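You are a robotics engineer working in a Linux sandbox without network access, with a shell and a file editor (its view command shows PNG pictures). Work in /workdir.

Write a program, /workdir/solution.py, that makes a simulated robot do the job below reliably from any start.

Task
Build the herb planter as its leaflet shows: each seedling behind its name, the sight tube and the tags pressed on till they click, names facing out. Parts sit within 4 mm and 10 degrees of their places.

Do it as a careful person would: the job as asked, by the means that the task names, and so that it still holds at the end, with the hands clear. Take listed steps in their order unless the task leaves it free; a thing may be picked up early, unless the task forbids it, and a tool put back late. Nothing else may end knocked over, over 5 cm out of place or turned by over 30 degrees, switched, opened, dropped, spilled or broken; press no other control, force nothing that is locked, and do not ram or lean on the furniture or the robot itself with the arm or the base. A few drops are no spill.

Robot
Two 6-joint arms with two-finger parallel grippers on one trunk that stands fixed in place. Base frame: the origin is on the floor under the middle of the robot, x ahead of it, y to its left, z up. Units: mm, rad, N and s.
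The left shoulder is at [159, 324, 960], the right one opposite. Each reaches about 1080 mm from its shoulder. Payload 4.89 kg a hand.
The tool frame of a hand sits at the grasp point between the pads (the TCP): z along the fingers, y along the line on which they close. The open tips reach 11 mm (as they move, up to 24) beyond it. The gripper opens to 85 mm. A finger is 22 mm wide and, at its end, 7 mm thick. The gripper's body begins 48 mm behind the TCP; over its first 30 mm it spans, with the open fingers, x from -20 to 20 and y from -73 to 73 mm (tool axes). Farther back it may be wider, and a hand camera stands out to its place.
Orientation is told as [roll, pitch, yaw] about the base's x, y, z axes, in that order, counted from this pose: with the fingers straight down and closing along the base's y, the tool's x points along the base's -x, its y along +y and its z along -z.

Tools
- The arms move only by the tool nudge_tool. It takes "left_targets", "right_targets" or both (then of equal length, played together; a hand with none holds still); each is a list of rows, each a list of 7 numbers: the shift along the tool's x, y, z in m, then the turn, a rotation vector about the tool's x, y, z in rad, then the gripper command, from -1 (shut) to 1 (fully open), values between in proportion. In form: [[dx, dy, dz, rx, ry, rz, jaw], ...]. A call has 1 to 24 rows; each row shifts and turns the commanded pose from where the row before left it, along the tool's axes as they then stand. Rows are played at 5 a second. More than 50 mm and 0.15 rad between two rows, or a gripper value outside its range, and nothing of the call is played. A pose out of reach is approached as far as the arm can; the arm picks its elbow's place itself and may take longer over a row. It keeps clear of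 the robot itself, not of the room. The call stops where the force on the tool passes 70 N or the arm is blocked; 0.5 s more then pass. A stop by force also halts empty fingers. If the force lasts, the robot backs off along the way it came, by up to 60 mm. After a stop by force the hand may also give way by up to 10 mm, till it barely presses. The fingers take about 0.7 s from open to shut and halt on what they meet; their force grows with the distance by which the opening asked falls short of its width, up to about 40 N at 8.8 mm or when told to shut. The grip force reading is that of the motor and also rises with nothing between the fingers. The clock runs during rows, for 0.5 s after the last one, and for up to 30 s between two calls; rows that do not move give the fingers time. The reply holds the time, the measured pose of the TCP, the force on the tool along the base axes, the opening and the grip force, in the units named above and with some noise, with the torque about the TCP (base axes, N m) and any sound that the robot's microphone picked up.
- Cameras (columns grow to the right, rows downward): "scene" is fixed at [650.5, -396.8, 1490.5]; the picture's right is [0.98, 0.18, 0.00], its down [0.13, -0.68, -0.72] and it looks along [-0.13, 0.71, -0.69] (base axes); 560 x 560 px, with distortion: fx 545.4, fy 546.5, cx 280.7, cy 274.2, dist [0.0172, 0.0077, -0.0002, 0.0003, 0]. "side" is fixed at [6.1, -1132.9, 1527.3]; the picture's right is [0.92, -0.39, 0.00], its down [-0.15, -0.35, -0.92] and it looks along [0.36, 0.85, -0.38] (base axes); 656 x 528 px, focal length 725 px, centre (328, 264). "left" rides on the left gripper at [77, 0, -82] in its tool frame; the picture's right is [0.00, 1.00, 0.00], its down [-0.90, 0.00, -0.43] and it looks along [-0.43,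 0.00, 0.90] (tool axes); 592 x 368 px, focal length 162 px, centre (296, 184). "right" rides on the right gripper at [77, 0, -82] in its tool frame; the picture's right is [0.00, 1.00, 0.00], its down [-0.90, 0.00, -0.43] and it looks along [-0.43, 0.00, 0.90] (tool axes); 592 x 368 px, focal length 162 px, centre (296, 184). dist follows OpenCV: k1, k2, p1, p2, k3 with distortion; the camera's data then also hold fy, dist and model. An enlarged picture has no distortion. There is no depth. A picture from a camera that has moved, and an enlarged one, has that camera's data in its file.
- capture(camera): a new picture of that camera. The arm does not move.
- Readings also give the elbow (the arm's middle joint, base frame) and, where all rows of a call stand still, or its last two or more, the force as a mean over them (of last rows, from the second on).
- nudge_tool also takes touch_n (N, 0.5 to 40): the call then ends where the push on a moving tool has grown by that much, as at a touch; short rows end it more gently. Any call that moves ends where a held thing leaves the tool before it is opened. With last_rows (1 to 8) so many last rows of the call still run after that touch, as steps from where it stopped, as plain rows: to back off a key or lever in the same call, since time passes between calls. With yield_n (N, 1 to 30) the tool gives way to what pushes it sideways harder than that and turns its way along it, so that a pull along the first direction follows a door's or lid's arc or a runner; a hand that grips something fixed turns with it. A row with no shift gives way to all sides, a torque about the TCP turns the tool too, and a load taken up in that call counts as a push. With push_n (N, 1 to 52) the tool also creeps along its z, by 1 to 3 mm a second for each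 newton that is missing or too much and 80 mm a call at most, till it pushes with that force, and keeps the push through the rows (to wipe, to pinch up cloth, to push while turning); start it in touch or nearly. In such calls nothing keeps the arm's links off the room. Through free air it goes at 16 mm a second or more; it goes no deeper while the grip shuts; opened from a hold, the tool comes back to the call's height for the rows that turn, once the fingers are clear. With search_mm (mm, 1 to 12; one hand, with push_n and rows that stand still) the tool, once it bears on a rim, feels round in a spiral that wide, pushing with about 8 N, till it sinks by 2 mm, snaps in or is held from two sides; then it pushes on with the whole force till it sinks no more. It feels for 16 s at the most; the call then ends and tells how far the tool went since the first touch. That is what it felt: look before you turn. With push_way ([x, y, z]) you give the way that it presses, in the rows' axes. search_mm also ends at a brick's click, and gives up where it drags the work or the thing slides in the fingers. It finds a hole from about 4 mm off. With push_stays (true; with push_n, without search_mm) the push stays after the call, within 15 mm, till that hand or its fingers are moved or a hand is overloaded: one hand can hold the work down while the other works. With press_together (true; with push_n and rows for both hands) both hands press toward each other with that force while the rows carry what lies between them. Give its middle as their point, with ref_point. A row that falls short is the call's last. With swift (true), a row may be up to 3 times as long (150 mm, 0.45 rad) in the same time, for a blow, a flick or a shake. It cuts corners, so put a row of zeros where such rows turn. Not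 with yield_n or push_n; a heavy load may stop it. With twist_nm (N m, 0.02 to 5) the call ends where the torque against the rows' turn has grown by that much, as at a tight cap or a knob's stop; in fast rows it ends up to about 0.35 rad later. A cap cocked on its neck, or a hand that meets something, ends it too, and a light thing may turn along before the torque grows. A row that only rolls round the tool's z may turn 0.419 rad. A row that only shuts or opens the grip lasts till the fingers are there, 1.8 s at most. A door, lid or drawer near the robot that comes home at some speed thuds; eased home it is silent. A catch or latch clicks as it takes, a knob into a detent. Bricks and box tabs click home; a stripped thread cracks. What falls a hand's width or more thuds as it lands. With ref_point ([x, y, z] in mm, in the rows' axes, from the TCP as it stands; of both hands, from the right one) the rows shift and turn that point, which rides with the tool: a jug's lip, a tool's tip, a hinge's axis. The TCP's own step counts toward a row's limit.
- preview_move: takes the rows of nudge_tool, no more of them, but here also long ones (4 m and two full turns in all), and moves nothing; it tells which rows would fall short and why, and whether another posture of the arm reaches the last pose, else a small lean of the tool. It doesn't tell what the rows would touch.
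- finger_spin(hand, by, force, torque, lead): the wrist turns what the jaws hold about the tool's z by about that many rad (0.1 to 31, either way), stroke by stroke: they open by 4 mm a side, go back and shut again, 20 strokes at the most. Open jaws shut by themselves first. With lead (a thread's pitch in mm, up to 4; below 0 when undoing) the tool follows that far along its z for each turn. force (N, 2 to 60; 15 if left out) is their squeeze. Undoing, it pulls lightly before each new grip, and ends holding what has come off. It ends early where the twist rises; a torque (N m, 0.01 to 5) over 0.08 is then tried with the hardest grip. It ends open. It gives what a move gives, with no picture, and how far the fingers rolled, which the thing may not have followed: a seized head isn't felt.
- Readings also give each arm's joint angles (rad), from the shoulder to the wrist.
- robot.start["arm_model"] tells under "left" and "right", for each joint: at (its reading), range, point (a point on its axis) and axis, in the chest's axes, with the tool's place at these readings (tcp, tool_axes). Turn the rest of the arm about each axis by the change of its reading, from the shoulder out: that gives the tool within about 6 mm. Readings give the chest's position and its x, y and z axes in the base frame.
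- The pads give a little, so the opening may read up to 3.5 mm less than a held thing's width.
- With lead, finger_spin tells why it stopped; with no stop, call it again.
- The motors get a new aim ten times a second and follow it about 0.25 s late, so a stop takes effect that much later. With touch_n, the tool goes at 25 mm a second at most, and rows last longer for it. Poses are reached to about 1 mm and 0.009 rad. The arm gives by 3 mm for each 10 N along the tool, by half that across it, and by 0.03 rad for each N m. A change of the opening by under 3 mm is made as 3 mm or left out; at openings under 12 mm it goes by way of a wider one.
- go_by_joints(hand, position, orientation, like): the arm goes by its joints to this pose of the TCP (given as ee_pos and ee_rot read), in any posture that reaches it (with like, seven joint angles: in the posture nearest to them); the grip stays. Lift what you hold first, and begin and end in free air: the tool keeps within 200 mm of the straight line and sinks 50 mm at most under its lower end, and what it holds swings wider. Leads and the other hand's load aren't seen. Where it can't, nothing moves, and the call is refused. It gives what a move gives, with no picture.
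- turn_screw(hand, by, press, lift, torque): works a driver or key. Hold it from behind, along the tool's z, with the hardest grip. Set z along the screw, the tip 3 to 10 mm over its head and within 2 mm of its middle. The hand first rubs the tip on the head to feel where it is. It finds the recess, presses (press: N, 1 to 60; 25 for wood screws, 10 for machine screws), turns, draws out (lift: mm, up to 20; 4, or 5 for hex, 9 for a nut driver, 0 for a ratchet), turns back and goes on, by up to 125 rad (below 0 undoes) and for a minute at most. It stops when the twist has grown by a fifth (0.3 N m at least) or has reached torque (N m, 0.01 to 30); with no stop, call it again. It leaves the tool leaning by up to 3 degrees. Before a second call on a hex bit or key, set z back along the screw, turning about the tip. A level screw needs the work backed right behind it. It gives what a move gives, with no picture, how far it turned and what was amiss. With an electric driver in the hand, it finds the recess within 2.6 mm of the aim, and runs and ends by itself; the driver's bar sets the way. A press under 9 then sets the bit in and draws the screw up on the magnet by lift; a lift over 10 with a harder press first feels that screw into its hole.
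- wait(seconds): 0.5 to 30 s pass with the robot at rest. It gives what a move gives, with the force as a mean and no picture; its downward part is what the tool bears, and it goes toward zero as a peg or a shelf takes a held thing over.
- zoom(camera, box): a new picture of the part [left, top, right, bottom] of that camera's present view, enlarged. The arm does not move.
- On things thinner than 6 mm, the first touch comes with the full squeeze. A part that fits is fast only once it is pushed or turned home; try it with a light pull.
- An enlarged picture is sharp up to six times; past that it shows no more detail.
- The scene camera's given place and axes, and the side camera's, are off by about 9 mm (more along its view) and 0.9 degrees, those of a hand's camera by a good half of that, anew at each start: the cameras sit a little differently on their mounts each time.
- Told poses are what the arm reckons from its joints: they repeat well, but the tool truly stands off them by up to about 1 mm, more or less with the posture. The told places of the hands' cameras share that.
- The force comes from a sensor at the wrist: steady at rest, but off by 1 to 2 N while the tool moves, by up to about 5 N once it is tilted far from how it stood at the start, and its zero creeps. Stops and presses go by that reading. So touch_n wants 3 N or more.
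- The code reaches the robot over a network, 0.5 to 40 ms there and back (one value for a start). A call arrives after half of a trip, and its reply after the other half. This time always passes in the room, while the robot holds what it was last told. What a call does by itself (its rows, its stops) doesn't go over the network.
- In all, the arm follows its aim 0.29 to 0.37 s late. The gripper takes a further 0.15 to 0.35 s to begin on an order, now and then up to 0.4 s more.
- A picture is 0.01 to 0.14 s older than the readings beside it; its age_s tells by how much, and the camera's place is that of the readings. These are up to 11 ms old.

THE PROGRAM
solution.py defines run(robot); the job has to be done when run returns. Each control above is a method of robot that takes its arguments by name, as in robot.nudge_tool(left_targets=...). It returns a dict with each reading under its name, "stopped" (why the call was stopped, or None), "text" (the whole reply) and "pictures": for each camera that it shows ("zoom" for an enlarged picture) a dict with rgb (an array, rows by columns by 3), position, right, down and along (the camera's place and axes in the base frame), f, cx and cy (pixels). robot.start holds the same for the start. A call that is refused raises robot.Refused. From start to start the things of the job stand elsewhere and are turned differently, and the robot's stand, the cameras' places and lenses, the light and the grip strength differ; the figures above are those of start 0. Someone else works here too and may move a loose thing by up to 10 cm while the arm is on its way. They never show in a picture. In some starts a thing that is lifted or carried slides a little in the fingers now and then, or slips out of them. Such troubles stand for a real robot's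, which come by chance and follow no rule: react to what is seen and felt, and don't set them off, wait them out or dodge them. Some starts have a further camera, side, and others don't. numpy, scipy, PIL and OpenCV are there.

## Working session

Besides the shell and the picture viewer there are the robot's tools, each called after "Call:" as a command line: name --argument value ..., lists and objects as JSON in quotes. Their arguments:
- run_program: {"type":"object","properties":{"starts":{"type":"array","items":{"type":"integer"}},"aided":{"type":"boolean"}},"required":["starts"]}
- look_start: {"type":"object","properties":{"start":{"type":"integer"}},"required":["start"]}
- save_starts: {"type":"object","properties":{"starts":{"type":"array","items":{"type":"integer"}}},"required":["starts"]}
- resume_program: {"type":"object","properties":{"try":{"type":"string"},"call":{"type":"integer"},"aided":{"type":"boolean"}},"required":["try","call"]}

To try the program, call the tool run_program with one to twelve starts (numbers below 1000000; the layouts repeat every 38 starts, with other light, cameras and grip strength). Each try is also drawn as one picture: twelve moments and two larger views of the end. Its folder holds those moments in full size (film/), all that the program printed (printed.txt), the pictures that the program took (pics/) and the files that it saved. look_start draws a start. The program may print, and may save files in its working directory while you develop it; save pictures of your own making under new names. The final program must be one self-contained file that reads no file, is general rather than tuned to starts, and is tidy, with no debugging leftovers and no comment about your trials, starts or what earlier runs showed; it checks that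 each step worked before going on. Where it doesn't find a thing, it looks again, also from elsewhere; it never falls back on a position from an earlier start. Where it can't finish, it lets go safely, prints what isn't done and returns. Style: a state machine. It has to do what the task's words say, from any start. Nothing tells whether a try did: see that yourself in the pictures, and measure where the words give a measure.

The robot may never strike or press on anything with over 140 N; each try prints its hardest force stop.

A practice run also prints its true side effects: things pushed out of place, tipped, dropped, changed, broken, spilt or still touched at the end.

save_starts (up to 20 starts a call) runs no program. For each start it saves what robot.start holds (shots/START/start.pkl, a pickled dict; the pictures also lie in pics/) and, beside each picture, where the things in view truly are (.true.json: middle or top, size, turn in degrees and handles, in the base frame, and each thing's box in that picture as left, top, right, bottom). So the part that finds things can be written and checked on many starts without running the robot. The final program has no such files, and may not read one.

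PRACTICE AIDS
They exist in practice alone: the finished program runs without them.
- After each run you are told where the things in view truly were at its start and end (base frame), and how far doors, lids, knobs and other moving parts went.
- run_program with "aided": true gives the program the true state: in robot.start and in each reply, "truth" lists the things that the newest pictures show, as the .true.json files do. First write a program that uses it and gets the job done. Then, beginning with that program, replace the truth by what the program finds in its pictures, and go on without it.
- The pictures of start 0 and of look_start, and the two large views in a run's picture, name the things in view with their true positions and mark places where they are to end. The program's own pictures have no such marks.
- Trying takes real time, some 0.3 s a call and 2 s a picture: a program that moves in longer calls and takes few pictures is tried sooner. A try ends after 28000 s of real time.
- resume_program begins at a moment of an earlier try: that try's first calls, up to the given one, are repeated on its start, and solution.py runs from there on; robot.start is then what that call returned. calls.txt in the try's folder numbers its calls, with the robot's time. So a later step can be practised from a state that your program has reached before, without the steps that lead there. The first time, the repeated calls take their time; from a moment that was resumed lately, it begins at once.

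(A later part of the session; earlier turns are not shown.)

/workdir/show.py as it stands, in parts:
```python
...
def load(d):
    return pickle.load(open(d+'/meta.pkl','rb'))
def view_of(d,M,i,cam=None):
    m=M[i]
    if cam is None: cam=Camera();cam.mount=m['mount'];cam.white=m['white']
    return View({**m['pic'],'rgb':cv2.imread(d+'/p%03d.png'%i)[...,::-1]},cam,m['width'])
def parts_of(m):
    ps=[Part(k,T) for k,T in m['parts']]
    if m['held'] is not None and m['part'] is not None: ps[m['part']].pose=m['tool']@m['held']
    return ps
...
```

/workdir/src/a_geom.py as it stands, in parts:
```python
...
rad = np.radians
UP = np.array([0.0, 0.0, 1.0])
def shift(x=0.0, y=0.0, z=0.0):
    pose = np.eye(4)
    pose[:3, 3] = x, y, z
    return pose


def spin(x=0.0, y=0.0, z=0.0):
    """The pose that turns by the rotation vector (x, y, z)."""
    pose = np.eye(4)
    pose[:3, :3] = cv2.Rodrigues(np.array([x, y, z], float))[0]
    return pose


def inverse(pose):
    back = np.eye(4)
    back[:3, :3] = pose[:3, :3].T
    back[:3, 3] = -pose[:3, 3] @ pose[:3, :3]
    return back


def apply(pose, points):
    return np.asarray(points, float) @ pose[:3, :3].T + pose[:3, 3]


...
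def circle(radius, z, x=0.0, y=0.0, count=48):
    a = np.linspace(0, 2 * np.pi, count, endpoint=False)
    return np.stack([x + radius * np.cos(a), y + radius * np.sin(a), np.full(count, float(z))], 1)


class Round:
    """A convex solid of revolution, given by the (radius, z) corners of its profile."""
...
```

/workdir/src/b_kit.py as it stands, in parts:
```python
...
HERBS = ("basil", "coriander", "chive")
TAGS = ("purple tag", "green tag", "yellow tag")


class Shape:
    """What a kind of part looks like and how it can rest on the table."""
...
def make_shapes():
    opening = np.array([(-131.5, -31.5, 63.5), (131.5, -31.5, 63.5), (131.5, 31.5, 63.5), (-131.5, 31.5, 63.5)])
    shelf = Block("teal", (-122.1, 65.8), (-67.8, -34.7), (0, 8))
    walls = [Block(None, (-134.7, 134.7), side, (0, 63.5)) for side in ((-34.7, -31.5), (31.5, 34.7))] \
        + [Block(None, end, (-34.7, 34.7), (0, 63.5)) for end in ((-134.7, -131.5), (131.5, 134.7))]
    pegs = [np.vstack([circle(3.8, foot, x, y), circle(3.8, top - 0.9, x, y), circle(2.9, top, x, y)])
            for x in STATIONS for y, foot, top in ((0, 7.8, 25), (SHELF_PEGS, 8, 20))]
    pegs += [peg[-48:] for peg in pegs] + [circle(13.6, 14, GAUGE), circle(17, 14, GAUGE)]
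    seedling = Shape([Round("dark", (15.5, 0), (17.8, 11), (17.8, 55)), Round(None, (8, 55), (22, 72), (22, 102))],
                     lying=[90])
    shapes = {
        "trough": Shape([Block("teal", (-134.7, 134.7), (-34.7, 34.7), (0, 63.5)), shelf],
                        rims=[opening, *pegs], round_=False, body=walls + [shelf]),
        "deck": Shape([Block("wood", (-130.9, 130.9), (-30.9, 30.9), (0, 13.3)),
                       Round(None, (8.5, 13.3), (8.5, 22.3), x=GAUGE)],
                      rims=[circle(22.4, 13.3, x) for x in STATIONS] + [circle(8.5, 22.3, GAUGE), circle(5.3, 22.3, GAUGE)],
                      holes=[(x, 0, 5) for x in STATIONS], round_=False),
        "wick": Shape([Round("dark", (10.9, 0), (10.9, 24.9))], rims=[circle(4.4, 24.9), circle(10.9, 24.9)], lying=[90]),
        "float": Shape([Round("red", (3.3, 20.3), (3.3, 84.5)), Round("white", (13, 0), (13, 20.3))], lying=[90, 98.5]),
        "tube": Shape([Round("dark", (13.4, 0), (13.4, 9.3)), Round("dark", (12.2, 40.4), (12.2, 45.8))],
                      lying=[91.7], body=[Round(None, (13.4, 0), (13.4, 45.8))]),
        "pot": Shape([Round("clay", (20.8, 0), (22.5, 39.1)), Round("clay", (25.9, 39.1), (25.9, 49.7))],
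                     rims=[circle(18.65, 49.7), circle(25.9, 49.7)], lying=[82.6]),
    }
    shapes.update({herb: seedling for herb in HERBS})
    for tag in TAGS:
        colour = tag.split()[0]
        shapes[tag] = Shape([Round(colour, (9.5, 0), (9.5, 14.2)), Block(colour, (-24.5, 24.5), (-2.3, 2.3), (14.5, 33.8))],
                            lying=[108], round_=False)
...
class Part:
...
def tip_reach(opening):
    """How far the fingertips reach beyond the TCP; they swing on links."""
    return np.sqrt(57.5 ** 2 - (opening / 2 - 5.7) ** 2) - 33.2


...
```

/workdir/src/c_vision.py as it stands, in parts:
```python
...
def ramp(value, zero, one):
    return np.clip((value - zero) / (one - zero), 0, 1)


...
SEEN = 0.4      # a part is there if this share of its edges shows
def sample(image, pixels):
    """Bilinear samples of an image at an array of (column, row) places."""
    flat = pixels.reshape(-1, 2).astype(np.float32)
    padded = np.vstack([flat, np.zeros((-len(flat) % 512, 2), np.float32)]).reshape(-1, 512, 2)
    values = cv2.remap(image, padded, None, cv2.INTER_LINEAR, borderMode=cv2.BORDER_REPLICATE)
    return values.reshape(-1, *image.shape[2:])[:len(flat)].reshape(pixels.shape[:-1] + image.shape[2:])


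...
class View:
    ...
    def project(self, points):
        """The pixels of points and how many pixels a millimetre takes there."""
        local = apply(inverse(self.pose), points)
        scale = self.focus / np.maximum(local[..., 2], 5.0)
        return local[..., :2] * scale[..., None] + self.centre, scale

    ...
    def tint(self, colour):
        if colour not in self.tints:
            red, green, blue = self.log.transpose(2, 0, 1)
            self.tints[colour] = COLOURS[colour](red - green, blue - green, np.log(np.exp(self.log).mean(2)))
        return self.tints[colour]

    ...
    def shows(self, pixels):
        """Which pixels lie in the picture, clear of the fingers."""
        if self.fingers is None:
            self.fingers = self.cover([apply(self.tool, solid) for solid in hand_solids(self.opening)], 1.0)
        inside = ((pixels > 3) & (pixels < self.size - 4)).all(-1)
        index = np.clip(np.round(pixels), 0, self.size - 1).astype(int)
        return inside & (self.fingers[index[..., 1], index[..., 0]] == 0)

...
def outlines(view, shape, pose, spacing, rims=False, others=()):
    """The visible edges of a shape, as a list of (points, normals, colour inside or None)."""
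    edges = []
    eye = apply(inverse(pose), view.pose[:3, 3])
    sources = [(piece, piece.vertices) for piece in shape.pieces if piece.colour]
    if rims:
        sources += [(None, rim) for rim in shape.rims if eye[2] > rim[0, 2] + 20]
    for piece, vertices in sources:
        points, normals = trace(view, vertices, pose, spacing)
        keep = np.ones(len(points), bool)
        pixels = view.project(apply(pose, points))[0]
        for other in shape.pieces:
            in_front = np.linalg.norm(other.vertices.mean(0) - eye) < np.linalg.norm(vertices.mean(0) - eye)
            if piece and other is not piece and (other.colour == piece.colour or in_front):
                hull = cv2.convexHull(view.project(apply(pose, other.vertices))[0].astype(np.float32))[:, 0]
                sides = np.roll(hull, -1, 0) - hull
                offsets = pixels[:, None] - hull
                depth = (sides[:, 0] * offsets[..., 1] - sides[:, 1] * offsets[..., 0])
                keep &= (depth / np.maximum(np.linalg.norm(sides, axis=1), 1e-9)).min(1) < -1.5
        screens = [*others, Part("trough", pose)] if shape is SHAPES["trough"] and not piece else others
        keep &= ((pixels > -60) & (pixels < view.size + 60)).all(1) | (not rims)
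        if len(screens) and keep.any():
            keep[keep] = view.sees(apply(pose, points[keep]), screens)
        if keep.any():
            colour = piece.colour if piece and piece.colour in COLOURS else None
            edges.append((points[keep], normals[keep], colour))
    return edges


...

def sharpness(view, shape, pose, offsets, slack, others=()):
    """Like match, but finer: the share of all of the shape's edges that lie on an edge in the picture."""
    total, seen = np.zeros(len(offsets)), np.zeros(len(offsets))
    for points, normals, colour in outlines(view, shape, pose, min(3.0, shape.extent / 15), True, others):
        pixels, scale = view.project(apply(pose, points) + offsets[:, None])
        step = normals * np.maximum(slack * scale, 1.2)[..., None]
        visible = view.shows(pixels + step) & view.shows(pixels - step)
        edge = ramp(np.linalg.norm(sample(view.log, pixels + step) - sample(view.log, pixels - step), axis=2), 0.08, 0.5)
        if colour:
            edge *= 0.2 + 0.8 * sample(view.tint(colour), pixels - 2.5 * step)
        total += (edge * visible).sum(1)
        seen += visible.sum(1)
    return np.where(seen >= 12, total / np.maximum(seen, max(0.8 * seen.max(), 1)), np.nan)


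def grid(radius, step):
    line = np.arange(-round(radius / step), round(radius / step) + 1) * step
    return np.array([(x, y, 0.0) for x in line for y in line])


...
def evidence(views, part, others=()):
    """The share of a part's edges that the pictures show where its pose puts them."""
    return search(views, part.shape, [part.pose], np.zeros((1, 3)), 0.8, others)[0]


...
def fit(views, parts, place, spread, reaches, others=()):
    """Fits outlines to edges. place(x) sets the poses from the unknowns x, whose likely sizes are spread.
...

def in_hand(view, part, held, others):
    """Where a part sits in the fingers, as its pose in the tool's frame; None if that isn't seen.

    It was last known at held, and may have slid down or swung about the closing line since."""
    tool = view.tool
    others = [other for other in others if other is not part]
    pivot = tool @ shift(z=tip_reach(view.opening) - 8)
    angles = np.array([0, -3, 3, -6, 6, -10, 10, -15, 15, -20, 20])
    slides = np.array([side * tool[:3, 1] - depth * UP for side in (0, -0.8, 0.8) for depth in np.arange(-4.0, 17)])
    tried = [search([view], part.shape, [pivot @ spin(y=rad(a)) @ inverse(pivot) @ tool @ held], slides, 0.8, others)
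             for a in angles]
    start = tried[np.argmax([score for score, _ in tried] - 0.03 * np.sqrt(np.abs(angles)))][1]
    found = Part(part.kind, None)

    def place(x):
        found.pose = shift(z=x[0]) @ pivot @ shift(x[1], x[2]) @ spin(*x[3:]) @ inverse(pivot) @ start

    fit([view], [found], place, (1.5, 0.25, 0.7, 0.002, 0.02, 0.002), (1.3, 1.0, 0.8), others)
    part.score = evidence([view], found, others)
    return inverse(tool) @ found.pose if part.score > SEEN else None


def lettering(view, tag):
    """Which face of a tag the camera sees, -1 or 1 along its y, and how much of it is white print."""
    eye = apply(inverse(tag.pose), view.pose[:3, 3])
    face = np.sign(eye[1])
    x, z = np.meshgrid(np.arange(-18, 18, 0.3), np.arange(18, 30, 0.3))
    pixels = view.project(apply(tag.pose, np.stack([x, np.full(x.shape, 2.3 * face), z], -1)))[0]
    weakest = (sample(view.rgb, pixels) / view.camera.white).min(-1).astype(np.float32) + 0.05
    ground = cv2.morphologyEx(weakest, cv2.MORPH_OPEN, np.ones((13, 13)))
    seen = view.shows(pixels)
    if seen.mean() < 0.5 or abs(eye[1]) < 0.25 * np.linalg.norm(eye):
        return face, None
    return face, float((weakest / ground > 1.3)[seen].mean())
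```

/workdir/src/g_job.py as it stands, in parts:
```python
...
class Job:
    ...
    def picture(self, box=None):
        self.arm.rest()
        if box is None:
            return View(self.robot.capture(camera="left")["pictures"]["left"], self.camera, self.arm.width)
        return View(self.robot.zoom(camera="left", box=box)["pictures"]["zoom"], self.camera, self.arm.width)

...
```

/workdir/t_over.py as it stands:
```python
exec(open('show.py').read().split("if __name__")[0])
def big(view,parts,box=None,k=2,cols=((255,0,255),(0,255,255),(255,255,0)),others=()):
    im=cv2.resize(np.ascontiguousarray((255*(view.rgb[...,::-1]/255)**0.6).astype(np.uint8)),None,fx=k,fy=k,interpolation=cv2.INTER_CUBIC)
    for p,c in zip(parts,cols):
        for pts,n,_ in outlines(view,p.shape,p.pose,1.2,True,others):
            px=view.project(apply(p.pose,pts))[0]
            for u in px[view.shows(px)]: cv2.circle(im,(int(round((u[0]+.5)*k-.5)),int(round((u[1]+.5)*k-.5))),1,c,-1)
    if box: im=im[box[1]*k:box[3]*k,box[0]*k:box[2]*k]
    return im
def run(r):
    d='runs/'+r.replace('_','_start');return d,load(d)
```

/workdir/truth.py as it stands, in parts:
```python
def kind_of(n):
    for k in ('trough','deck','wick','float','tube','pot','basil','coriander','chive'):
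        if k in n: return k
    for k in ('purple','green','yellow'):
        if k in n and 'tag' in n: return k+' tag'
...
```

```bash
cd /workdir && for s in 0 1 6 9 31 8; do echo == $s; grep -v "the .* is in place" runs/013_start$s/log.txt | awk '/plan.*tube/{f=1} /plan.*pot/{f=0} f||/setback|room|push_n/' | grep -v "no basil\|no way" | cut -c1-215; done
```

```text
== 0
  room 443.0 634.0 740.1 [837. 337.] mount [-1.2  6.3  2. ] [ 0.88 -0.34 -0.2 ] missing []
     #255 {'push_n': 10, 'search_mm': 3} it sank and bears again, or is held from two sides ['the left tool went since the first touch: [-2.6, -3.1, -0.5]'] off [-2.3 -3.2  0.4] F [-0.3, -0.6, -0.4] w 61.9
  plan #259 tube [610. 448.] final tilt 0>0 open 48 merit 8.0
     p46 track tube 0.76 moved [ 0.1 -0.1 -0. ] err [0.1 0.4 0.1]
     p47 track tube 0.80 moved [-0.4 -0.2 -0. ] err [-0.3  0.2  0.1]
     p48 in_hand 0.84 d [-0.   0.5 -0. ] [ 0.  -0.2  0. ] y0.5 w24.5 err [-0.4  0.5 -0.6]
     p49 in_hand 0.94 d [-0.  -0.4 -0. ] [-0.  -0.1 -0. ] y0.1 w24.5 err [ 0.1  0.5 -0.4]
     p50 track deck 1.00 moved [-1.7 -2.4  0. ] err [-0.   0.1  0.2] a0.2
     #288 {'touch_n': 4} TOUCH [] off [ 0.4 -0.4  2.1] F [-0.1, -0.3, 0.2] w 24.5
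     #289 {'push_n': 34}  ['heard: snap'] off [ 0.9 -0.1 -0.6] F [-4.1, -0.1, 27.3] w 24.5
     p51 track tube 0.83 moved [ 0.2 -0.   0.4] err [ 0.2  0.  -0.2]
     #447 {'push_n': 10, 'search_mm': 3}  ['the left tool went since the first touch: [-0.4, -3.9, -0.1]'] off [ 0.2 -3.4  3. ] F [1.2, 4.4, 6.3] w 37.1
** 637 s setback in insert: the basil didn't go home
     #464 {'push_n': 10, 'search_mm': 3}  ['the left tool went since the first touch: [-2.1, -0.6, 0.1]'] off [-0.9 -0.3  2.9] F [0.5, 3.4, 9.0] w 37.1
** 678 s setback in release: the basil isn't seen in its place
== 1
  room 391.0 634.0 740.7 [794. 286.] mount [ 2.1 -1.  -7.2] [ 0.41 -1.11 -0.45] missing []
     #230 {'push_n': 10, 'search_mm': 3} it sank and bears again, or is held from two sides ['the left tool went since the first touch: [-0.7, 0.0, -6.0]'] off [-0.2 -0.8  0.6] F [-1.3, -0.1, 1.8] w 62.0
  plan #234 tube [451. 466.] stage tilt 0>0 open 48 merit 8.0
     p42 track tube 0.90 moved [-0.2 -0.1 -0. ] err [-0.3 -0.1  0.7] a0.3
     p43 track tube 0.85 moved [-0.1 -0.2 -0. ] err [-0.4 -0.3  0.7] a0.3
     p44 in_hand 0.97 d [-0.   0.6 -0.6] [-0.   0.1 -0. ] y0.6 w22.9 err [-0.4  0.3  0.3] a68.9
     p45 in_hand 0.99 d [-0.  -0.   0.1] [-0.  0. -0.] y0.6 w22.9 err [0.2 0.5 0.6] a75.1
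     #257 {'touch_n': 3} TOUCH [] off [-0.5 -0.3  0.5] F [0.3, -0.5, 1.3] w 22.9
  plan #259 tube [471. 464.] stage tilt 38>54 open 48 merit 6.4
     p46 track tube 0.47 moved [-1.2 -8.6  0. ] err [0.8 3.4 0.7] a81.4
  plan #265 tube [470. 455.] stage tilt 38>54 open 48 merit 6.5
     p47 track tube 0.76 moved [-0.3 -2.8  0. ] err [0.5 0.7 0.7] a88.3
  plan #271 tube [470. 453.] stage tilt 38>54 open 48 merit 6.5
     p48 track tube 0.74 moved [-0.1  0.5 -0. ] err [0.4 1.1 0.7] a88.4
     p49 track tube 0.62 moved [-0.1 -0.4 -0. ] err [0.3 0.8 0.7] a88.6
     p50 in_hand 0.71 d [0.  0.2 0. ] [-0.   0.1  0. ] y0.2 w22.9 err [ 1.  -0.3 -0.1] a89.6
     p51 in_hand 0.82 d [0.6 0.7 0.4] [0.  0.1 0. ] y0.9 w22.9 err [0.2 0.5 0.5]
     #294 {'touch_n': 3} TOUCH [] off [-0.7 -0.  -0.1] F [-1.5, -1.6, 3.7] w 22.9
  plan #296 tube [546. 209.] final tilt 0>0 open 48 merit 8.0
     p52 track tube 0.69 moved [-0.  -0.2 -0. ] err [-0.   0.8  0.7]
     p53 track tube 0.72 moved [-0.1  0.  -0. ] err [-0.1  0.8  0.7]
     p54 in_hand 0.77 d [-0.   0.3 -0.2] [ 0.  -0.1 -0. ] y0.3 w24.5 err [0.  0.  0.1]
     p55 in_hand 0.86 d [ 0.   0.7 -0.1] [-0.  -0.1  0. ] y1.0 w24.5 err [0.7 1.  0.1]
     p56 track deck 0.92 moved [0.5 0.2 0. ] err [0.8 0.4 0.8] a0.2
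     #325 {'touch_n': 4} TOUCH [] off [0.2 0.  2.5] F [-0.1, -0.5, 1.9] w 24.5
     #326 {'push_n': 34}  ['heard: snap'] off [ 1.  -0.1 -0.5] F [-4.2, 2.0, 28.2] w 24.5
     p57 track tube 0.81 moved [ 0.3 -0.4  0.4] err [-0.2 -0.   0.3]
** 673 s setback in release: the basil isn't seen in its place
== 6
  room 443.0 684.0 740.5 [846. 381.] mount [ 1.7 -0.9 -8.2] [0.32 0.4  0.76] missing []
  plan #235 tube [503. 429.] stage tilt 30>62 open 48 merit 4.9
     p42 track tube 0.81 moved [ 0.   0.1 -0. ] err [0.4 0.3 0.5] a0.4
     p43 track tube 0.77 moved [-0.   0.1 -0. ] err [0.4 0.4 0.5] a0.4
     p44 in_hand 1.00 d [-1.1  0.  -2. ] [0.  6.2 0. ] y0.0 w22.8 err [ 0.5  3.2 -0. ] a87.1
     p45 in_hand 0.98 d [-1.1 -0.1  0.8] [0. 0. 0.] y-0.0 w22.4 err [ 0.5 -0.7  1.4]
     #260 {'touch_n': 3} TOUCH [] off [0.3 0.3 2.4] F [-2.1, -1.2, 1.7] w 22.4
  plan #262 tube [523. 424.] final tilt 0>0 open 48 merit 8.0
     p46 track tube 0.70 moved [ 0.9  0.9 -0. ] err [-0.1 -0.1  0.5]
     p47 track tube 0.74 moved [-0.1 -0.  -0. ] err [-0.2 -0.1  0.5]
     p48 in_hand 0.90 d [-0.   0.4 -1.1] [ 0.  -0.3  0. ] y0.4 w24.5 err [-1.   0.5  1.2]
     p49 in_hand 0.91 d [-0.  -0.6  0.2] [-0.  -0.2 -0. ] y-0.2 w24.5 err [-0.9 -0.3  0.1]
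     p50 track deck 1.00 moved [-0.1 -0.4 -0. ] err [-0.4 -0.7  0.6] a0.4
     #291 {'touch_n': 4} TOUCH [] off [-0.2 -0.3  2.8] F [-0.8, -0.3, 1.3] w 24.5
     #292 {'push_n': 34}  ['heard: snap'] off [ 1.4 -0.4 -0.9] F [-5.0, 1.7, 26.7] w 24.1
     p51 track tube 0.88 moved [1.  0.  0.5] err [-0.4 -0.7  0.3]
     #425 {'push_n': 10, 'search_mm': 3}  ['the left tool went since the first touch: [2.4, -1.1, -0.3]'] off [ 0.9 -1.5  3.3] F [-1.4, 2.5, 7.5] w 36.7
** 594 s setback in insert: the basil didn't go home
     #442 {'push_n': 10, 'search_mm': 3}  ['the left tool went since the first touch: [0.9, 3.9, -0.1]'] off [1.5 3.8 3.1] F [-4.1, -2.8, 8.1] w 36.7
** 632 s setback in insert: the basil didn't go home
** 654 s setback in release: the basil isn't seen in its place
== 9
  room 343.0 682.0 741.1 [752. 298.] mount [2.  0.7 1.7] [-0.12  0.08 -0.67] missing []
  plan #234 tube [542. 573.] stage tilt 30>62 open 48 merit 6.6
     p42 track tube 0.83 moved [ 0.1 -0.  -0. ] err [ 0.5 -0.3  1.1] a0.3
     p43 track tube 0.76 moved [ 0.   0.3 -0. ] err [0.5 0.  1.1] a0.3
     p44 in_hand 1.00 d [ 0.1  0.2 -0.2] [0.  5.7 0. ] y0.2 w26.0 err [-0.2  0.1  0.2] a32.5
     p45 in_hand 0.93 d [ 0.4 -0.6 -0.2] [-0.  -2.8  0. ] y-0.5 w26.0 err [0.2 0.  1. ]
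     #258 {'touch_n': 3} TOUCH [] off [0.2 0.  0.8] F [0.2, -0.5, 0.9] w 26.0
  plan #260 tube [498. 392.] final tilt 0>0 open 48 merit 8.0
     p46 track tube 0.72 moved [ 0.1 -0.  -0. ] err [ 0.1 -0.   1.1]
     p47 track tube 0.77 moved [ 0.2  0.3 -0. ] err [0.3 0.3 1.1]
     p48 in_hand 0.82 d [-0.   0.8 -1.1] [-0.  -0.2  0. ] y0.8 w24.3 err [-0.1  0.3  0.6]
     p49 in_hand 0.85 d [ 0.   0.5 -0. ] [ 0.  -0.1 -0. ] y1.3 w24.3 err [-0.2  0.9  1.3]
     p50 track deck 0.98 moved [ 0.6 -0.5 -0. ] err [0.4 0.1 1.2] a0.6
     #289 {'touch_n': 4} TOUCH [] off [0.3 0.4 9.4] F [0.6, 1.2, 1.1] w 24.3
     #290 {'push_n': 30, 'search_mm': 3} it sank and bears again, or is held from two sides ['the left tool went since the first touch: [-0.4, 0.7, -7.8]', 'heard: snap'] off [0.1 0.7 1.8] F [0.3, 1.7, 2.7] w 24.3
     p51 track tube 0.82 moved [ 0.2 -0.1  0.6] err [ 0.4 -0.   1. ]
** 604 s setback in release: the basil isn't seen in its place
== 31
  room 443.0 584.0 740.2 [855. 272.] mount [-1.1 -0.   4. ] [ 0.7  -0.23 -0.41] missing []
     #232 {'push_n': 10, 'search_mm': 3} it sank and bears again, or is held from two sides ['the left tool went since the first touch: [2.4, 1.4, -6.0]'] off [2.2 1.2 0.8] F [0.1, -1.3, 0.5] w 62.0
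  plan #236 tube [654. 473.] final tilt 16>16 open 48 merit 5.5
     p42 track tube 0.80 moved [ 0.1  0.  -0. ] err [-0.2 -0.2  0.2]
     p43 track tube 0.91 moved [-0.1  0.2 -0. ] err [-0.3  0.   0.2]
     p44 in_hand 0.93 d [-0.2 -0.5 -0.5] [-0.  -0.3  0. ] y-0.5 w24.0 err [ 0.1  0.1 -0.1]
     p45 in_hand 0.99 d [-0.   0.1  0.1] [ 0.  -0.2 -0. ] y-0.4 w24.0 err [-0.1 -0.2 -0.1]
     p46 track deck 0.93 moved [1.5 1.  0. ] err [ 0.3 -0.2  0.3] a0.1
     #265 {'touch_n': 4} TOUCH [] off [-0.5  0.2  2.5] F [0.3, -0.2, 1.2] w 24.0
     #266 {'push_n': 34}  ['heard: snap'] off [ 0.  -0.1  1.5] F [-7.2, -0.1, 30.9] w 24.0
     p47 track tube 0.93 moved [ 0.1 -0.3 -0.1] err [ 0.5 -0.5 -0.6]
     #399 {'push_n': 10, 'search_mm': 3}  ['the left tool went since the first touch: [1.4, -2.1, 0.1]'] off [ 1.6 -1.6  4.6] F [1.9, 3.4, 5.9] w 37.2
** 570 s setback in insert: the basil didn't go home
     #416 {'push_n': 10, 'search_mm': 3}  ['the left tool went since the first touch: [-2.2, 2.9, 0.0]'] off [-1.5  2.5  3.1] F [-0.7, -3.1, 8.7] w 37.2
** 609 s setback in insert: the basil didn't go home
     #433 {'push_n': 10, 'search_mm': 3}  ['the left tool went since the first touch: [-2.6, -1.2, 0.0]'] off [-1.1 -1.8  2.7] F [2.1, -1.9, 6.6] w 37.2
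** 650 s setback in release: the basil isn't seen in its place
== 8
  room 393.0 634.0 741.1 [796. 295.] mount [-2.9 -2.   4.1] [0.87 0.41 0.17] missing []
     #232 {'push_n': 10, 'search_mm': 3} it sank and bears again, or is held from two sides ['the left tool went since the first touch: [0.6, -0.3, -2.5]'] off [ 0.9 -0.1 -1.8] F [-1.0, -1.0, -0.1] w 61.9
  plan #236 tube [526. 541.] final tilt 16>16 open 48 merit 5.4
     p42 track tube 0.79 moved [ 0.1 -0.2 -0. ] err [0.4 0.1 1.1]
     p43 track tube 0.88 moved [-0.   0.1 -0. ] err [0.3 0.2 1.1]
     p44 in_hand 0.96 d [-0.2  0.6 -0.6] [ 0.  -0.4 -0. ] y0.6 w24.4 err [ 0.  -0.3  0.7]
     p45 in_hand 0.97 d [0.  0.3 0.1] [ 0.  -0.2 -0. ] y0.9 w24.4 err [0.4 1.  0.5]
     p46 track deck 0.77 moved [1.  0.6 0. ] err [0.4 0.3 1.2] a0.1
     #265 {'touch_n': 4} TOUCH [] off [0.1 0.3 2.5] F [-0.6, 0.2, 0.6] w 24.4
     #266 {'push_n': 34}  ['heard: snap'] off [0.6 0.8 1.1] F [-7.2, 3.0, 30.8] w 24.4
     p47 track tube 0.84 moved [ 0.4 -0.4  0.1] err [0.3 0.  0.5]
```

```bash
cd /workdir && for s in 0 6 31; do echo == $s; awk '/plan.*basil/{f=1} f' runs/013_start$s/log.txt | grep -v "no basil" | cut -c1-200 | head -16; done; grep -B3 -A4 "p61 in_hand" runs/013_start0/log.txt | cut -c1-200;  grep -B3 -A4 "p39 in_hand" runs/013_start6/log.txt | cut -c1-200
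```

```text
== 0
  plan #417 basil [646.  75.] final tilt 0>0 open 58 merit 8.0
     p74 track basil 0.99 moved [-0.2  0.1  0. ] err [-0.3  0.9  0.1]
     p75 track basil 1.00 moved [-0.  -0.1  0. ] err [-0.3  0.9  0.1]
     p76 in_hand 1.00 d [ 0.1 -0.1 -2.8] [ 0.   0.3 -0. ] y-0.1 w37.1 err [0.5 0.4 2.2]
     p77 in_hand 1.00 d [ 0.1 -0.   0.2] [ 0.   0.2 -0. ] y-0.1 w37.1 err [ 0.  -0.1  2.1]
     p78 track pot 0.89 moved [0.1 0.5 0. ] err [ 0.2  0.8 -0.7]
     #446 {'touch_n': 4} TOUCH [] off [0.  0.1 3.1] F [0.5, 0.0, 1.0] w 37.1
     #447 {'push_n': 10, 'search_mm': 3}  ['the left tool went since the first touch: [-0.4, -3.9, -0.1]'] off [ 0.2 -3.4  3. ] F [1.2, 4.4, 6.3] w 37.1
** 637 s setback in insert: the basil didn't go home
     p79 in_hand 1.00 d [0.2 0.  0.2] [0.  0.3 0. ] y-0.1 w37.1 err [ 0.2 -0.2  1.9]
     p80 track pot 0.89 moved [-0.2 -2.6  0. ] err [ 1.   0.2 -0.7]
     #463 {'touch_n': 4} TOUCH [] off [0.5 0.3 3. ] F [-0.4, -0.4, 0.7] w 37.1
     #464 {'push_n': 10, 'search_mm': 3}  ['the left tool went since the first touch: [-2.1, -0.6, 0.1]'] off [-0.9 -0.3  2.9] F [0.5, 3.4, 9.0] w 37.1
     p81 track basil -0.15 moved [0. 0. 0.] err [ 1.   0.2 -0.6]
** 678 s setback in release: the basil isn't seen in its place
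** 1532 s not done: basil, coriander, chive, purple tag, green tag, yellow tag
== 6
  plan #395 basil [565.  45.] final tilt 0>0 open 58 merit 8.0
     p70 track basil 0.99 moved [-0.1 -0.2  0. ] err [-0.3  0.1  0.5]
     p71 track basil 0.97 moved [-0.1 -0.   0. ] err [-0.4  0.1  0.5]
     p72 in_hand 0.98 d [-0.1  0.3 -1.1] [-0.  -0.1  0. ] y0.3 w37.1 err [-0.   0.3  0.8]
     p73 in_hand 0.97 d [ 0.1  0.1 -1.8] [-0.   0.2  0. ] y0.3 w37.1 err [-0.4  0.4  2.1]
     p74 track pot 0.85 moved [0.3 0.3 0. ] err [ 0.4 -0.5 -0.3]
     #424 {'touch_n': 4} TOUCH [] off [-0.9 -0.5  3.7] F [-0.4, 0.2, 0.3] w 37.1
     #425 {'push_n': 10, 'search_mm': 3}  ['the left tool went since the first touch: [2.4, -1.1, -0.3]'] off [ 0.9 -1.5  3.3] F [-1.4, 2.5, 7.5] w 36.7
** 594 s setback in insert: the basil didn't go home
     p75 in_hand 1.00 d [ 0.1 -0.3  0.2] [ 0.   0.2 -0. ] y0.0 w36.7 err [-0.7 -0.2  2. ]
     p76 track pot 0.85 moved [ 0.7 -1.6  0. ] err [ 0.1 -0.1 -0.3]
     #441 {'touch_n': 4} TOUCH [] off [ 0.3 -0.1  3.2] F [-0.8, 0.4, 0.2] w 36.7
     #442 {'push_n': 10, 'search_mm': 3}  ['the left tool went since the first touch: [0.9, 3.9, -0.1]'] off [1.5 3.8 3.1] F [-4.1, -2.8, 8.1] w 36.7
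** 632 s setback in insert: the basil didn't go home
     p77 in_hand 1.00 d [ 0.2 -0.   1.3] [ 0.   0.4 -0. ] y-0.0 w36.7 err [ 0.2 -0.1  0.9]
     p78 track pot 0.87 moved [1.2 3.5 0. ] err [ 0.3 -0.6 -0.3]
== 31
  plan #369 basil [677. -55.] final tilt 0>0 open 58 merit 8.0
     p66 track basil 0.99 moved [-0.3  0.   0. ] err [ 0.5 -0.7  0.2]
     p67 track basil 0.97 moved [0.  0.1 0. ] err [ 0.5 -0.6  0.2]
     p68 in_hand 1.00 d [ 0.1 -0.1 -3.8] [0.  0.2 0. ] y-0.1 w37.2 err [-0.1 -0.6  3.1]
     p69 in_hand 1.00 d [ 0.1 -0.   0.2] [-0.   0.2  0. ] y-0.1 w37.2 err [-0.7  0.1  3.4]
     p70 track pot 0.83 moved [ 0.6 -1.   0. ] err [ 0.4 -0.4 -0.6]
     #398 {'touch_n': 4} TOUCH [] off [-0.4  0.2  4.5] F [-0.2, -0.2, 1.2] w 37.2
     #399 {'push_n': 10, 'search_mm': 3}  ['the left tool went since the first touch: [1.4, -2.1, 0.1]'] off [ 1.6 -1.6  4.6] F [1.9, 3.4, 5.9] w 37.2
** 570 s setback in insert: the basil didn't go home
     p71 in_hand 0.99 d [ 0.1 -0.   1.2] [-0.   0.2  0. ] y-0.1 w37.2 err [-0.2 -0.   1.8]
     p72 track pot 0.83 moved [ 1.  -1.4  0. ] err [ 0.4  0.1 -0.6]
     #415 {'touch_n': 4} TOUCH [] off [0.3 0.2 3.2] F [0.1, 0.0, 0.8] w 37.2
     #416 {'push_n': 10, 'search_mm': 3}  ['the left tool went since the first touch: [-2.2, 2.9, 0.0]'] off [-1.5  2.5  3.1] F [-0.7, -3.1, 8.7] w 37.2
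** 609 s setback in insert: the basil didn't go home
     p73 in_hand 0.99 d [ 0.2 -0.   0.3] [-0.   0.3 -0. ] y-0.1 w37.2 err [ 0.3 -0.1  2. ]
     p74 track pot 0.85 moved [-1.4  2.8  0. ] err [ 0.9 -0.  -0.6]
     p58 track pot 0.95 moved [0.2 0.4 0. ] err [0.3 1.1 0.1]
     p59 track pot 0.92 moved [0.3 0.3 0. ] err [0.6 1.4 0.1]
     p60 in_hand 0.92 d [-0.6  0.1 -0.5] [-0.  -0.5  0. ] y0.1 w51.3 err [ 1.2  2.2 -0.4]
     p61 in_hand 0.93 d [1.9 0.1 0.8] [ 0.   2.5 -0. ] y0.2 w50.7 err [1.1 0.1 0.3]
     p62 track deck 0.97 moved [ 0.  -0.2 -0. ] err [0.1 0.4 0.2] a0.1
     #355 {'touch_n': 4} TOUCH [] off [ 0.6 -0.4  2. ] F [-0.7, -1.0, -2.3] w 50.7
     p63 track pot 0.85 moved [-0.1 -0.2  0.9] err [0.9 0.2 0.1]
** 500 s the pot is in place
     p36 track deck 0.77 moved [0.  0.1 0. ] err [-0.6 -0.2  0.6] a0.0
     p37 track deck 0.79 moved [ 0.4 -0.1  0. ] err [-0.2 -0.4  0.6] a0.0
     p38 in_hand 0.90 d [ 0.  -0.2 -0.6] [ 0. -0. -0.] y-0.2 w61.5 err [ 0.4 -0.   0.2] a0.0
     p39 in_hand 0.90 d [-0.3  0.   2.8] [-0.  -2.6  0. ] y-0.2 w61.5 err [-0.4  0.4 -0.2] a1.5
     p40 track trough 0.92 moved [-0.   0.1  0. ] err [ 0.2 -0.6  0.5] a0.3
     #231 {'touch_n': 4} TOUCH [] off [0.6 0.  0.7] F [-0.3, 0.0, 0.5] w 61.5
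     p41 track deck 0.96 moved [ 0.1 -0.2  0.3] err [-0.2 -0.5  0.9] a0.3
** 323 s the deck is in place
```

```bash
cd /workdir && cp -r src src_013 && python3 - <<'E'
s=open('src/c_vision.py').read()
i=s.index('def sharpness');j=s.index('def grid')
s=s[:i]+'''def edge_count(view, shape, pose, offsets, slack, others=()):
    """For each offset: how many points on the shape's edges lie on an edge in the picture, and how many are in view."""
    total, seen = np.zeros(len(offsets)), np.zeros(len(offsets))
    for points, normals, colour in outlines(view, shape, pose, min(3.0, shape.extent / 15), True, others):
        pixels, scale = view.project(apply(pose, points) + offsets[:, None])
        step = normals * np.maximum(slack * scale, 1.2)[..., None]
        visible = view.shows(pixels + step) & view.shows(pixels - step)
        jump = sample(view.log, pixels + step) - sample(view.log, pixels - step)
        edge = ramp(np.linalg.norm(jump, axis=2), 0.08, 0.5)
        if colour:
            inside = sample(view.tint(colour), pixels - 2.5 * step)
            if colour == "dark":        # a glossy black may shine, but stays darker than the table
                inside = np.maximum(inside, ramp(jump.mean(2), 0.25, 0.5))
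            edge *= 0.2 + 0.8 * inside
        total += (edge * visible).sum(1)
        seen += visible.sum(1)
    return total, seen


def sharpness(view, shape, pose, offsets, slack, others=()):
    """Like match, but finer: the share of all of the shape's edges that lie on an edge in the picture."""
    total, seen = edge_count(view, shape, pose, offsets, slack, others)
    return np.where(seen >= 12, total / np.maximum(seen, max(0.8 * seen.max(), 1)), np.nan)


'''+s[j:]
i=s.index('def in_hand');j=s.index('def lettering')
s=s[:i]+'''def in_hand(view, part, held, others):
    """Where a part sits in the fingers, as its pose in the tool's frame; None if that isn't seen.

    It was last known at held, and may have slid or swung between the pads since; the less, the likelier."""
    tool = view.tool
    others = [other for other in others if other is not part]
    pivot = tool @ shift(z=tip_reach(view.opening) - 8)
    down = np.cross(tool[:3, 1], np.cross(-UP, tool[:3, 1]))
    slides = np.array([(side, across, depth) for side in (0, -0.7, 0.7) for across in np.arange(-4, 4.1, 0.8)
                       for depth in np.arange(-2.4, 15, 0.8)])
    offsets = slides @ [tool[:3, 1], np.cross(tool[:3, 1], down), down]
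    expected = max(edge_count(view, part.shape, tool @ held, np.zeros((1, 3)), 0.8, others)[1][0], 25)
    best, start = -np.inf, None
    for angle in (0, -2, 2, -4, 4, -7, 7, -10, 10, -14, 14, -19, 19):
        pose = pivot @ spin(y=rad(angle)) @ inverse(pivot) @ tool @ held
        total, seen = edge_count(view, part.shape, pose, offsets, 0.8, others)
        change = np.linalg.norm(slides * (1, 1.5, np.where(slides[:, 2].mean() < 0, 2, 1)), axis=1) + 0.7 * abs(angle)
        merits = (total - 0.45 * seen) / np.maximum(seen, expected) - 0.06 * np.sqrt(change)
        if merits.max() > best:
            best, start = merits.max(), shift(*offsets[merits.argmax()]) @ pose
    found = Part(part.kind, None)

    def place(x):
        found.pose = shift(z=x[0]) @ pivot @ shift(x[1], x[2]) @ spin(*x[3:]) @ inverse(pivot) @ start

    fit([view], [found], place, (0.5, 0.25, 0.7, 0.002, 0.02, 0.002), (1.3, 1.0, 0.8), others)
    part.score = evidence([view], found, others)
    return inverse(tool) @ found.pose if part.score > SEEN else None


'''+s[j:]
s=s.replace("np.linalg.norm(slides * (1, 1.5, np.where(slides[:, 2].mean() < 0, 2, 1)), axis=1)","np.linalg.norm(slides * (1, 1.5, 1), axis=1)")
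open('src/c_vision.py','w').write(s)
s=open('src/b_kit.py').read()
s=s.replace('''                      lying=[91.7], body=''','''                      rims=[circle(13.4, 9.3), circle(12.2, 45.8)], lying=[91.7], body=''')
open('src/b_kit.py','w').write(s)
E
cat > t_hand.py <<'E'
# in_hand offline: error against truth from the grasp-time prior, and from perturbed priors
exec(open('t_over.py').read())
import collections,time
rng=np.random.default_rng(0);R=collections.defaultdict(list);t0=time.time()
kinds=[a for a in sys.argv[2:]]
for d in sorted(glob.glob('runs/%s*'%sys.argv[1])):
    M=load(d);h0=None;cnt=collections.Counter()
    for i,m in enumerate(M):
        if m['held'] is None or m['part'] is None: h0=None;continue
        if m['state']=='grasp': h0=m['held'];n=0
        if m['state'] not in('grasp','carry') or h0 is None: continue
        n+=1
        if n>2: continue
        ps=parts_of(m);p=ps[m['part']];k=p.kind
        if kinds and k.split()[-1] not in kinds: continue
        cnt[k]+=n==1
        if cnt[k]>1 and k in('wick','pot'): continue
        v=view_of(d,M,i);c=[t for t in m['truth'] if kind_of(t['name'])==k]
        if not c: continue
        t=min(c,key=lambda t:np.linalg.norm(np.array(t['centre'])-p.middle))
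        def err(h):
            if h is None: return np.full(4,99.)
            T=v.tool@h;hh={'basil':51,'coriander':51,'chive':51,'float':42.5,'wick':12.5,'pot':25,'tube':23,'deck':11.1}.get(k,17)
            return np.r_[apply(T,(0,0,hh))-t['centre'],np.degrees(np.arccos(np.clip(T[2,2],-1,1)))-t['tilt']]
        h=in_hand(v,p,h0,ps);e=err(h);sc=p.score
        piv=shift(z=tip_reach(v.opening)-8);dz=rng.uniform(2,8);a=rng.uniform(-8,8)
        hp=inverse(v.tool)@shift(z=dz)@v.tool@shift(x=rng.uniform(-1.5,1.5))@piv@spin(y=rad(a))@inverse(piv)@h0
        e2=err(in_hand(v,p,hp,ps));key=k+('' if (h0[2,2]<-0.8) else ' lying')
        R[key].append(np.r_[np.hypot(*e[:2]),abs(e[2]),abs(e[3]),np.hypot(*e2[:2]),abs(e2[2]),abs(e2[3]),sc])
        if np.abs(e[:3]).max()>2 or abs(e[3])>2.5: print('NOM',d[5:],i,key,e.round(1),'prior',err(h0).round(1),'%.2f'%sc)
        elif np.abs(e2[:3]).max()>2.5 or abs(e2[3])>3.5: print('pert',d[5:],i,key,e2.round(1),'prior',err(hp).round(1))
for k,v in R.items(): print(k,len(v),'median',np.median(v,0).round(1),'max',np.max(v,0).round(1),'minscore %.2f'%np.min(v,0)[-1])
print(time.time()-t0)
E
python3 t_hand.py 013
```

```text
pert 013_start0 36 float [-0.6 -0.8  4.7  2.7] prior [-0.4 -1.1  4.7  3.5]
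pert 013_start0 37 float [-0.5  0.1  4.7  3.4] prior [-0.6 -0.1  7.1  3.8]
pert 013_start0 76 basil [ 0.3  0.4  4.6 -1. ] prior [1.9 0.5 5.5 0.5]
pert 013_start0 77 basil [ 0.7 -0.   5.8  0.4] prior [ 0.7 -0.   5.8 -1. ]
pert 013_start1 14 wick [-1.7  0.7  3.1  0. ] prior [-2.  -0.1  5.   6.1]
pert 013_start1 33 float [ 2.5 -0.   6.4  4.1] prior [ 2.4 -0.   6.4  4.1]
NOM 013_start1 50 tube lying [ 0.3 -0.3 -2.5  0.6] prior [ 1.1 -0.5 -0.1  0.8] 0.96
pert 013_start1 82 basil [-0.4  1.1  5.8  0. ] prior [-0.2  0.4  7.4  0. ]
pert 013_start1 83 basil [-0.2  0.1  5.1  0. ] prior [-0.2  0.1  5.1  0. ]
pert 013_start31 33 float [-2.5 -0.3  3.3  1.1] prior [-5.2 -0.3  6.3  8. ]
pert 013_start31 68 basil [-1.3 -0.5  5.9  0. ] prior [-1.3 -0.5  5.9  0. ]
pert 013_start31 69 basil [2.6 0.2 2.3 3.5] prior [0.2 0.2 2.2 3.9]
pert 013_start4 48 float [1.8 1.9 6.6 4.2] prior [2.9 1.7 6.6 4.3]
pert 013_start4 49 float [0.3 0.2 2.6 0. ] prior [0.2 0.2 2.6 0.9]
NOM 013_start4 60 tube lying [ 0.7 -2.1  0.1 -0.7] prior [ 0.6 -2.1 -1.7  1.5] 0.83
pert 013_start4 61 tube lying [-0.6  0.3  3.1 -5. ] prior [-0.7 -0.6  6.5 -5. ]
pert 013_start4 89 tube lying [-1.7 -0.5  0.5 -4.6] prior [0.4 0.2 6.4 5.7]
pert 013_start4 94 tube [-1.7  0.3  2.9 -4.1] prior [-1.6  0.2  3.  -3.9]
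pert 013_start6 32 float [-1.4 -1.1  5.   0. ] prior [-2.7 -1.7  6.   4.9]
pert 013_start6 33 float [-1.2 -0.2  3.8  0. ] prior [-3.7 -0.2  7.3  6.9]
NOM 013_start6 44 tube lying [ 0.4  1.6 -0.5 -2.6] prior [ 0.5  3.2 -2.3  1.6] 0.83
pert 013_start6 48 tube [-3.4 -0.6  4.2  5.7] prior [-2.5 -0.4  5.3  5.4]
pert 013_start6 49 tube [-3.5 -0.2  3.2  7.7] prior [-1.9 -0.2  4.6  7.9]
pert 013_start6 72 basil [-0.1  1.   5.2 -1. ] prior [-1.   1.4  5.2  0.5]
pert 013_start7 33 float [-0.7 -0.3  5.1  4. ] prior [-1.8 -0.4  5.9  6.7]
pert 013_start7 69 basil [ 0.2 -0.4  4.6  2.4] prior [-0.6 -0.4  4.6  5.1]
pert 013_start8 32 float [-1.6 -0.4  8.   4.3] prior [-1.6 -0.4  8.   4.4]
pert 013_start8 33 float [1.2 0.1 3.5 1.1] prior [-0.5  0.   4.4  6.2]
pert 013_start8 51 pot [-0.4  0.2  2.5  0. ] prior [-2.6 -0.   6.3  5.5]
pert 013_start9 32 float [-0.4 -1.   3.1  0. ] prior [ 0.1 -0.4  7.1  0. ]
pert 013_start9 33 float [-1.4 -0.5  5.9 -1. ] prior [ 1.7 -0.9  5.9  1.4]
pert 013_start9 45 tube lying [ 2.  -2.2  6.3 -4.8] prior [ 0.3  0.7  8.9 -3.2]
pert 013_start9 72 basil [-0.3  0.2  5.8  0. ] prior [ 0.5 -1.2  6.6  0.4]
pert 013_start9 73 basil [ 1.1 -0.3  4.6  3. ] prior [ 1.1 -0.4  2.9  3.7]
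wick 16 median [0.7 0.7 0.5 0.9 0.8 0.8 0.9] max [1.  1.1 2.  1.8 3.1 2.1 1. ] minscore 0.84
float 16 median [0.8 0.9 0.  1.2 4.2 1.1 0.9] max [1.3 1.4 1.  2.6 8.  4.3 1. ] minscore 0.55
deck 16 median [0.5 0.6 0.  0.4 0.5 0.  0.9] max [1.2 1.5 1.  1.  1.4 1.  0.9] minscore 0.80
tube 20 median [0.6 0.4 0.7 0.9 0.9 1.  0.9] max [1.  1.1 1.  3.5 4.2 7.7 1. ] minscore 0.75
pot 14 median [1.  0.4 0.  0.6 0.8 0.  0.9] max [1.7 1.2 1.  1.  2.5 1.  1. ] minscore 0.86
basil 12 median [0.6 0.3 0.  1.  4.9 1.  1. ] max [1.5 0.8 1.  2.6 5.9 3.5 1. ] minscore 0.95
tube lying 12 median [0.7 0.7 0.7 1.1 1.  1.8 0.8] max [2.2 2.5 2.6 3.5 6.3 5.  1. ] minscore 0.73
63.78815317153931
```

```bash
cd /workdir && python3 - <<'E'
s=open('src/c_vision.py').read()
s=s.replace('''            if piece and other is not piece and (other.colour == piece.colour or in_front):
''','''            if other is not piece and (other.colour == piece.colour or in_front if piece else other.screens):
''')
s=s.replace("min(3.0, shape.extent / 15), True, others):\n        pixels, scale = view.project(apply(pose, points) + offsets[:, None])\n        step = normals * np.maximum(slack * scale, 1.2)","spacing, True, others):\n        pixels, scale = view.project(apply(pose, points) + offsets[:, None])\n        step = normals * np.maximum(slack * scale, 1.2)")
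s=s.replace("def edge_count(view, shape, pose, offsets, slack, others=()):","def edge_count(view, shape, pose, offsets, slack, spacing, others=()):")
s=s.replace("    total, seen = edge_count(view, shape, pose, offsets, slack, others)","    total, seen = edge_count(view, shape, pose, offsets, slack, min(3.0, shape.extent / 15), others)")
s=s.replace('''    expected = max(edge_count(view, part.shape, tool @ held, np.zeros((1, 3)), 0.8, others)[1][0], 25)
''','')
s=s.replace("edge_count(view, part.shape, pose, offsets, 0.8, others)","edge_count(view, part.shape, pose, offsets, SLACK, 1.5, others)")
s=s.replace("merits = (total - 0.45 * seen) / np.maximum(seen, expected) - 0.06 * np.sqrt(change)","merits = total - BIAS * seen - LAM * np.sqrt(change)")
open('src/c_vision.py','w').write(s)
s=open('src/c_vision.py').read()
s=s.replace("other.colour == piece.colour or in_front if piece else other.screens","other.colour == piece.colour or in_front if piece else other.low == vertices[0, 2] > 50")
open('src/c_vision.py','w').write(s.replace("other.low == vertices[0, 2] > 50","other is FOLIAGE"))
s=open('src/b_kit.py').read()
s=s.replace('''    seedling = Shape([Round("dark", (15.5, 0), (17.8, 11), (17.8, 55)), Round(None, (8, 55), (22, 72), (22, 102))],
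                     lying=[90])''','''    seedling = Shape([Round("dark", (15.5, 0), (17.8, 11), (17.8, 55)), FOLIAGE], rims=[circle(17.8, 55)], lying=[90])''')
s=s.replace('''TAGS = ("purple tag", "green tag", "yellow tag")
''','''TAGS = ("purple tag", "green tag", "yellow tag")
FOLIAGE = Round(None, (8, 55), (22, 72), (22, 102))
''')
open('src/b_kit.py','w').write(s)
E
sed -i 's/^kinds=.*/kinds=[a for a in sys.argv[2:] if "=" not in a];SLACK,BIAS,LAM=0.8,0.45,2\nfor a in sys.argv[2:]:\n    if "=" in a: exec(a)/' t_hand.py
(python3 t_hand.py 013 float basil tube LAM=1.5 > /tmp/a1 &  python3 t_hand.py 013 float basil tube LAM=1.5 SLACK=0.5 > /tmp/a2; wait); grep -v ^pert /tmp/a1 /tmp/a2 -h
```

```text
NOM 013_start0 76 basil [ 4.5  0.4 -7.   0.2] prior [ 0.7  0.5 -0.6 -1. ] 0.92
NOM 013_start1 33 float [ 0.8  0.6 -4.3  0.8] prior [ 0.8 -0.  -1.1  0. ] 0.89
NOM 013_start1 82 basil [ 0.7 -3.3 -2.7  1.8] prior [ 0.  -0.3 -0.3  0. ] 0.98
NOM 013_start4 89 tube lying [ 0.2  0.3 -0.7 -4.3] prior [ 1.1  0.6 -0.5 -0.3] 0.78
NOM 013_start4 93 tube [ 3.   0.9 -2.9  0. ] prior [ 0.6  0.2 -0.7  0. ] 0.93
NOM 013_start6 44 tube lying [ 0.3  2.5 -0.6 -2.8] prior [ 0.5  3.2 -2.3  1.6] 0.83
NOM 013_start6 45 tube lying [-1.6 -1.1 -1.5 -3. ] prior [-1.7 -0.6  2.5  1.7] 0.84
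NOM 013_start9 45 tube lying [-0.2  0.7 -0.3 -2.8] prior [ 0.6  0.3  0.4 -0.2] 0.82
NOM 013_start9 72 basil [ 2.1 -3.9 -3.1  1.5] prior [ 0.6 -1.3  0.1  0. ] 0.84
float 16 median [0.8 0.8 0.  0.9 1.8 0.  0.9] max [1.3 4.3 1.  1.9 5.6 2.4 1. ] minscore 0.55
tube 20 median [0.8 0.8 0.9 1.9 1.9 0.6 0.9] max [3.1 2.9 1.2 3.5 4.  1.3 1. ] minscore 0.80
basil 12 median [1.  0.6 0.3 2.4 3.6 1.  0.9] max [4.6 7.  1.8 4.2 7.1 1.  1. ] minscore 0.84
tube lying 12 median [0.6 0.7 0.7 1.2 1.6 1.4 0.8] max [2.5 1.7 4.3 3.5 3.7 3.7 1. ] minscore 0.78
32.215832471847534
NOM 013_start1 50 tube lying [ 0.3 -0.3 -2.4 -1.2] prior [ 1.1 -0.5 -0.1  0.8] 0.96
NOM 013_start1 51 tube lying [2.6 0.3 0.4 0.2] prior [ 0.2 -0.3  1.2 -1. ] 0.97
NOM 013_start31 68 basil [ 1.6 -0.5 -3.1  0. ] prior [ 0.  -0.5 -0.7  0. ] 0.91
NOM 013_start4 61 tube lying [-1.5 -1.8 -2.3 -3.6] prior [-1.1 -1.2  1.6  0.8] 0.84
NOM 013_start4 89 tube lying [ 2.1  1.9 -2.  -2.6] prior [ 1.1  0.6 -0.5 -0.3] 0.74
NOM 013_start4 90 tube lying [-1.4 -2.2 -2.2 -4. ] prior [-0.2 -1.1 -0.7 -1. ] 0.84
NOM 013_start6 45 tube lying [-1.6 -0.6 -2.3 -2.8] prior [-1.7 -0.6  2.5  1.7] 0.80
NOM 013_start9 45 tube lying [-0.3  1.6 -2.8 -2.5] prior [ 0.6  0.3  0.4 -0.2] 0.82
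NOM 013_start9 72 basil [ 1.7 -3.3 -1.5  1.3] prior [ 0.6 -1.3  0.1  0. ] 0.82
float 16 median [0.8 0.8 0.  0.5 1.3 0.  0.9] max [1.2 1.9 1.  3.2 4.  2.2 1. ] minscore 0.55
tube 20 median [0.9 0.7 0.3 1.1 1.1 0.5 0.9] max [1.6 1.9 1.  3.4 2.7 1.  1. ] minscore 0.79
basil 12 median [0.8 0.5 1.  1.1 1.6 0.4 0.9] max [3.7 3.1 1.3 2.7 4.6 1.  1. ] minscore 0.82
tube lying 12 median [1.5 1.5 0.9 1.2 1.7 2.1 0.8] max [2.8 2.8 4.  4.8 3.2 6.  1. ] minscore 0.74
33.880866289138794
```

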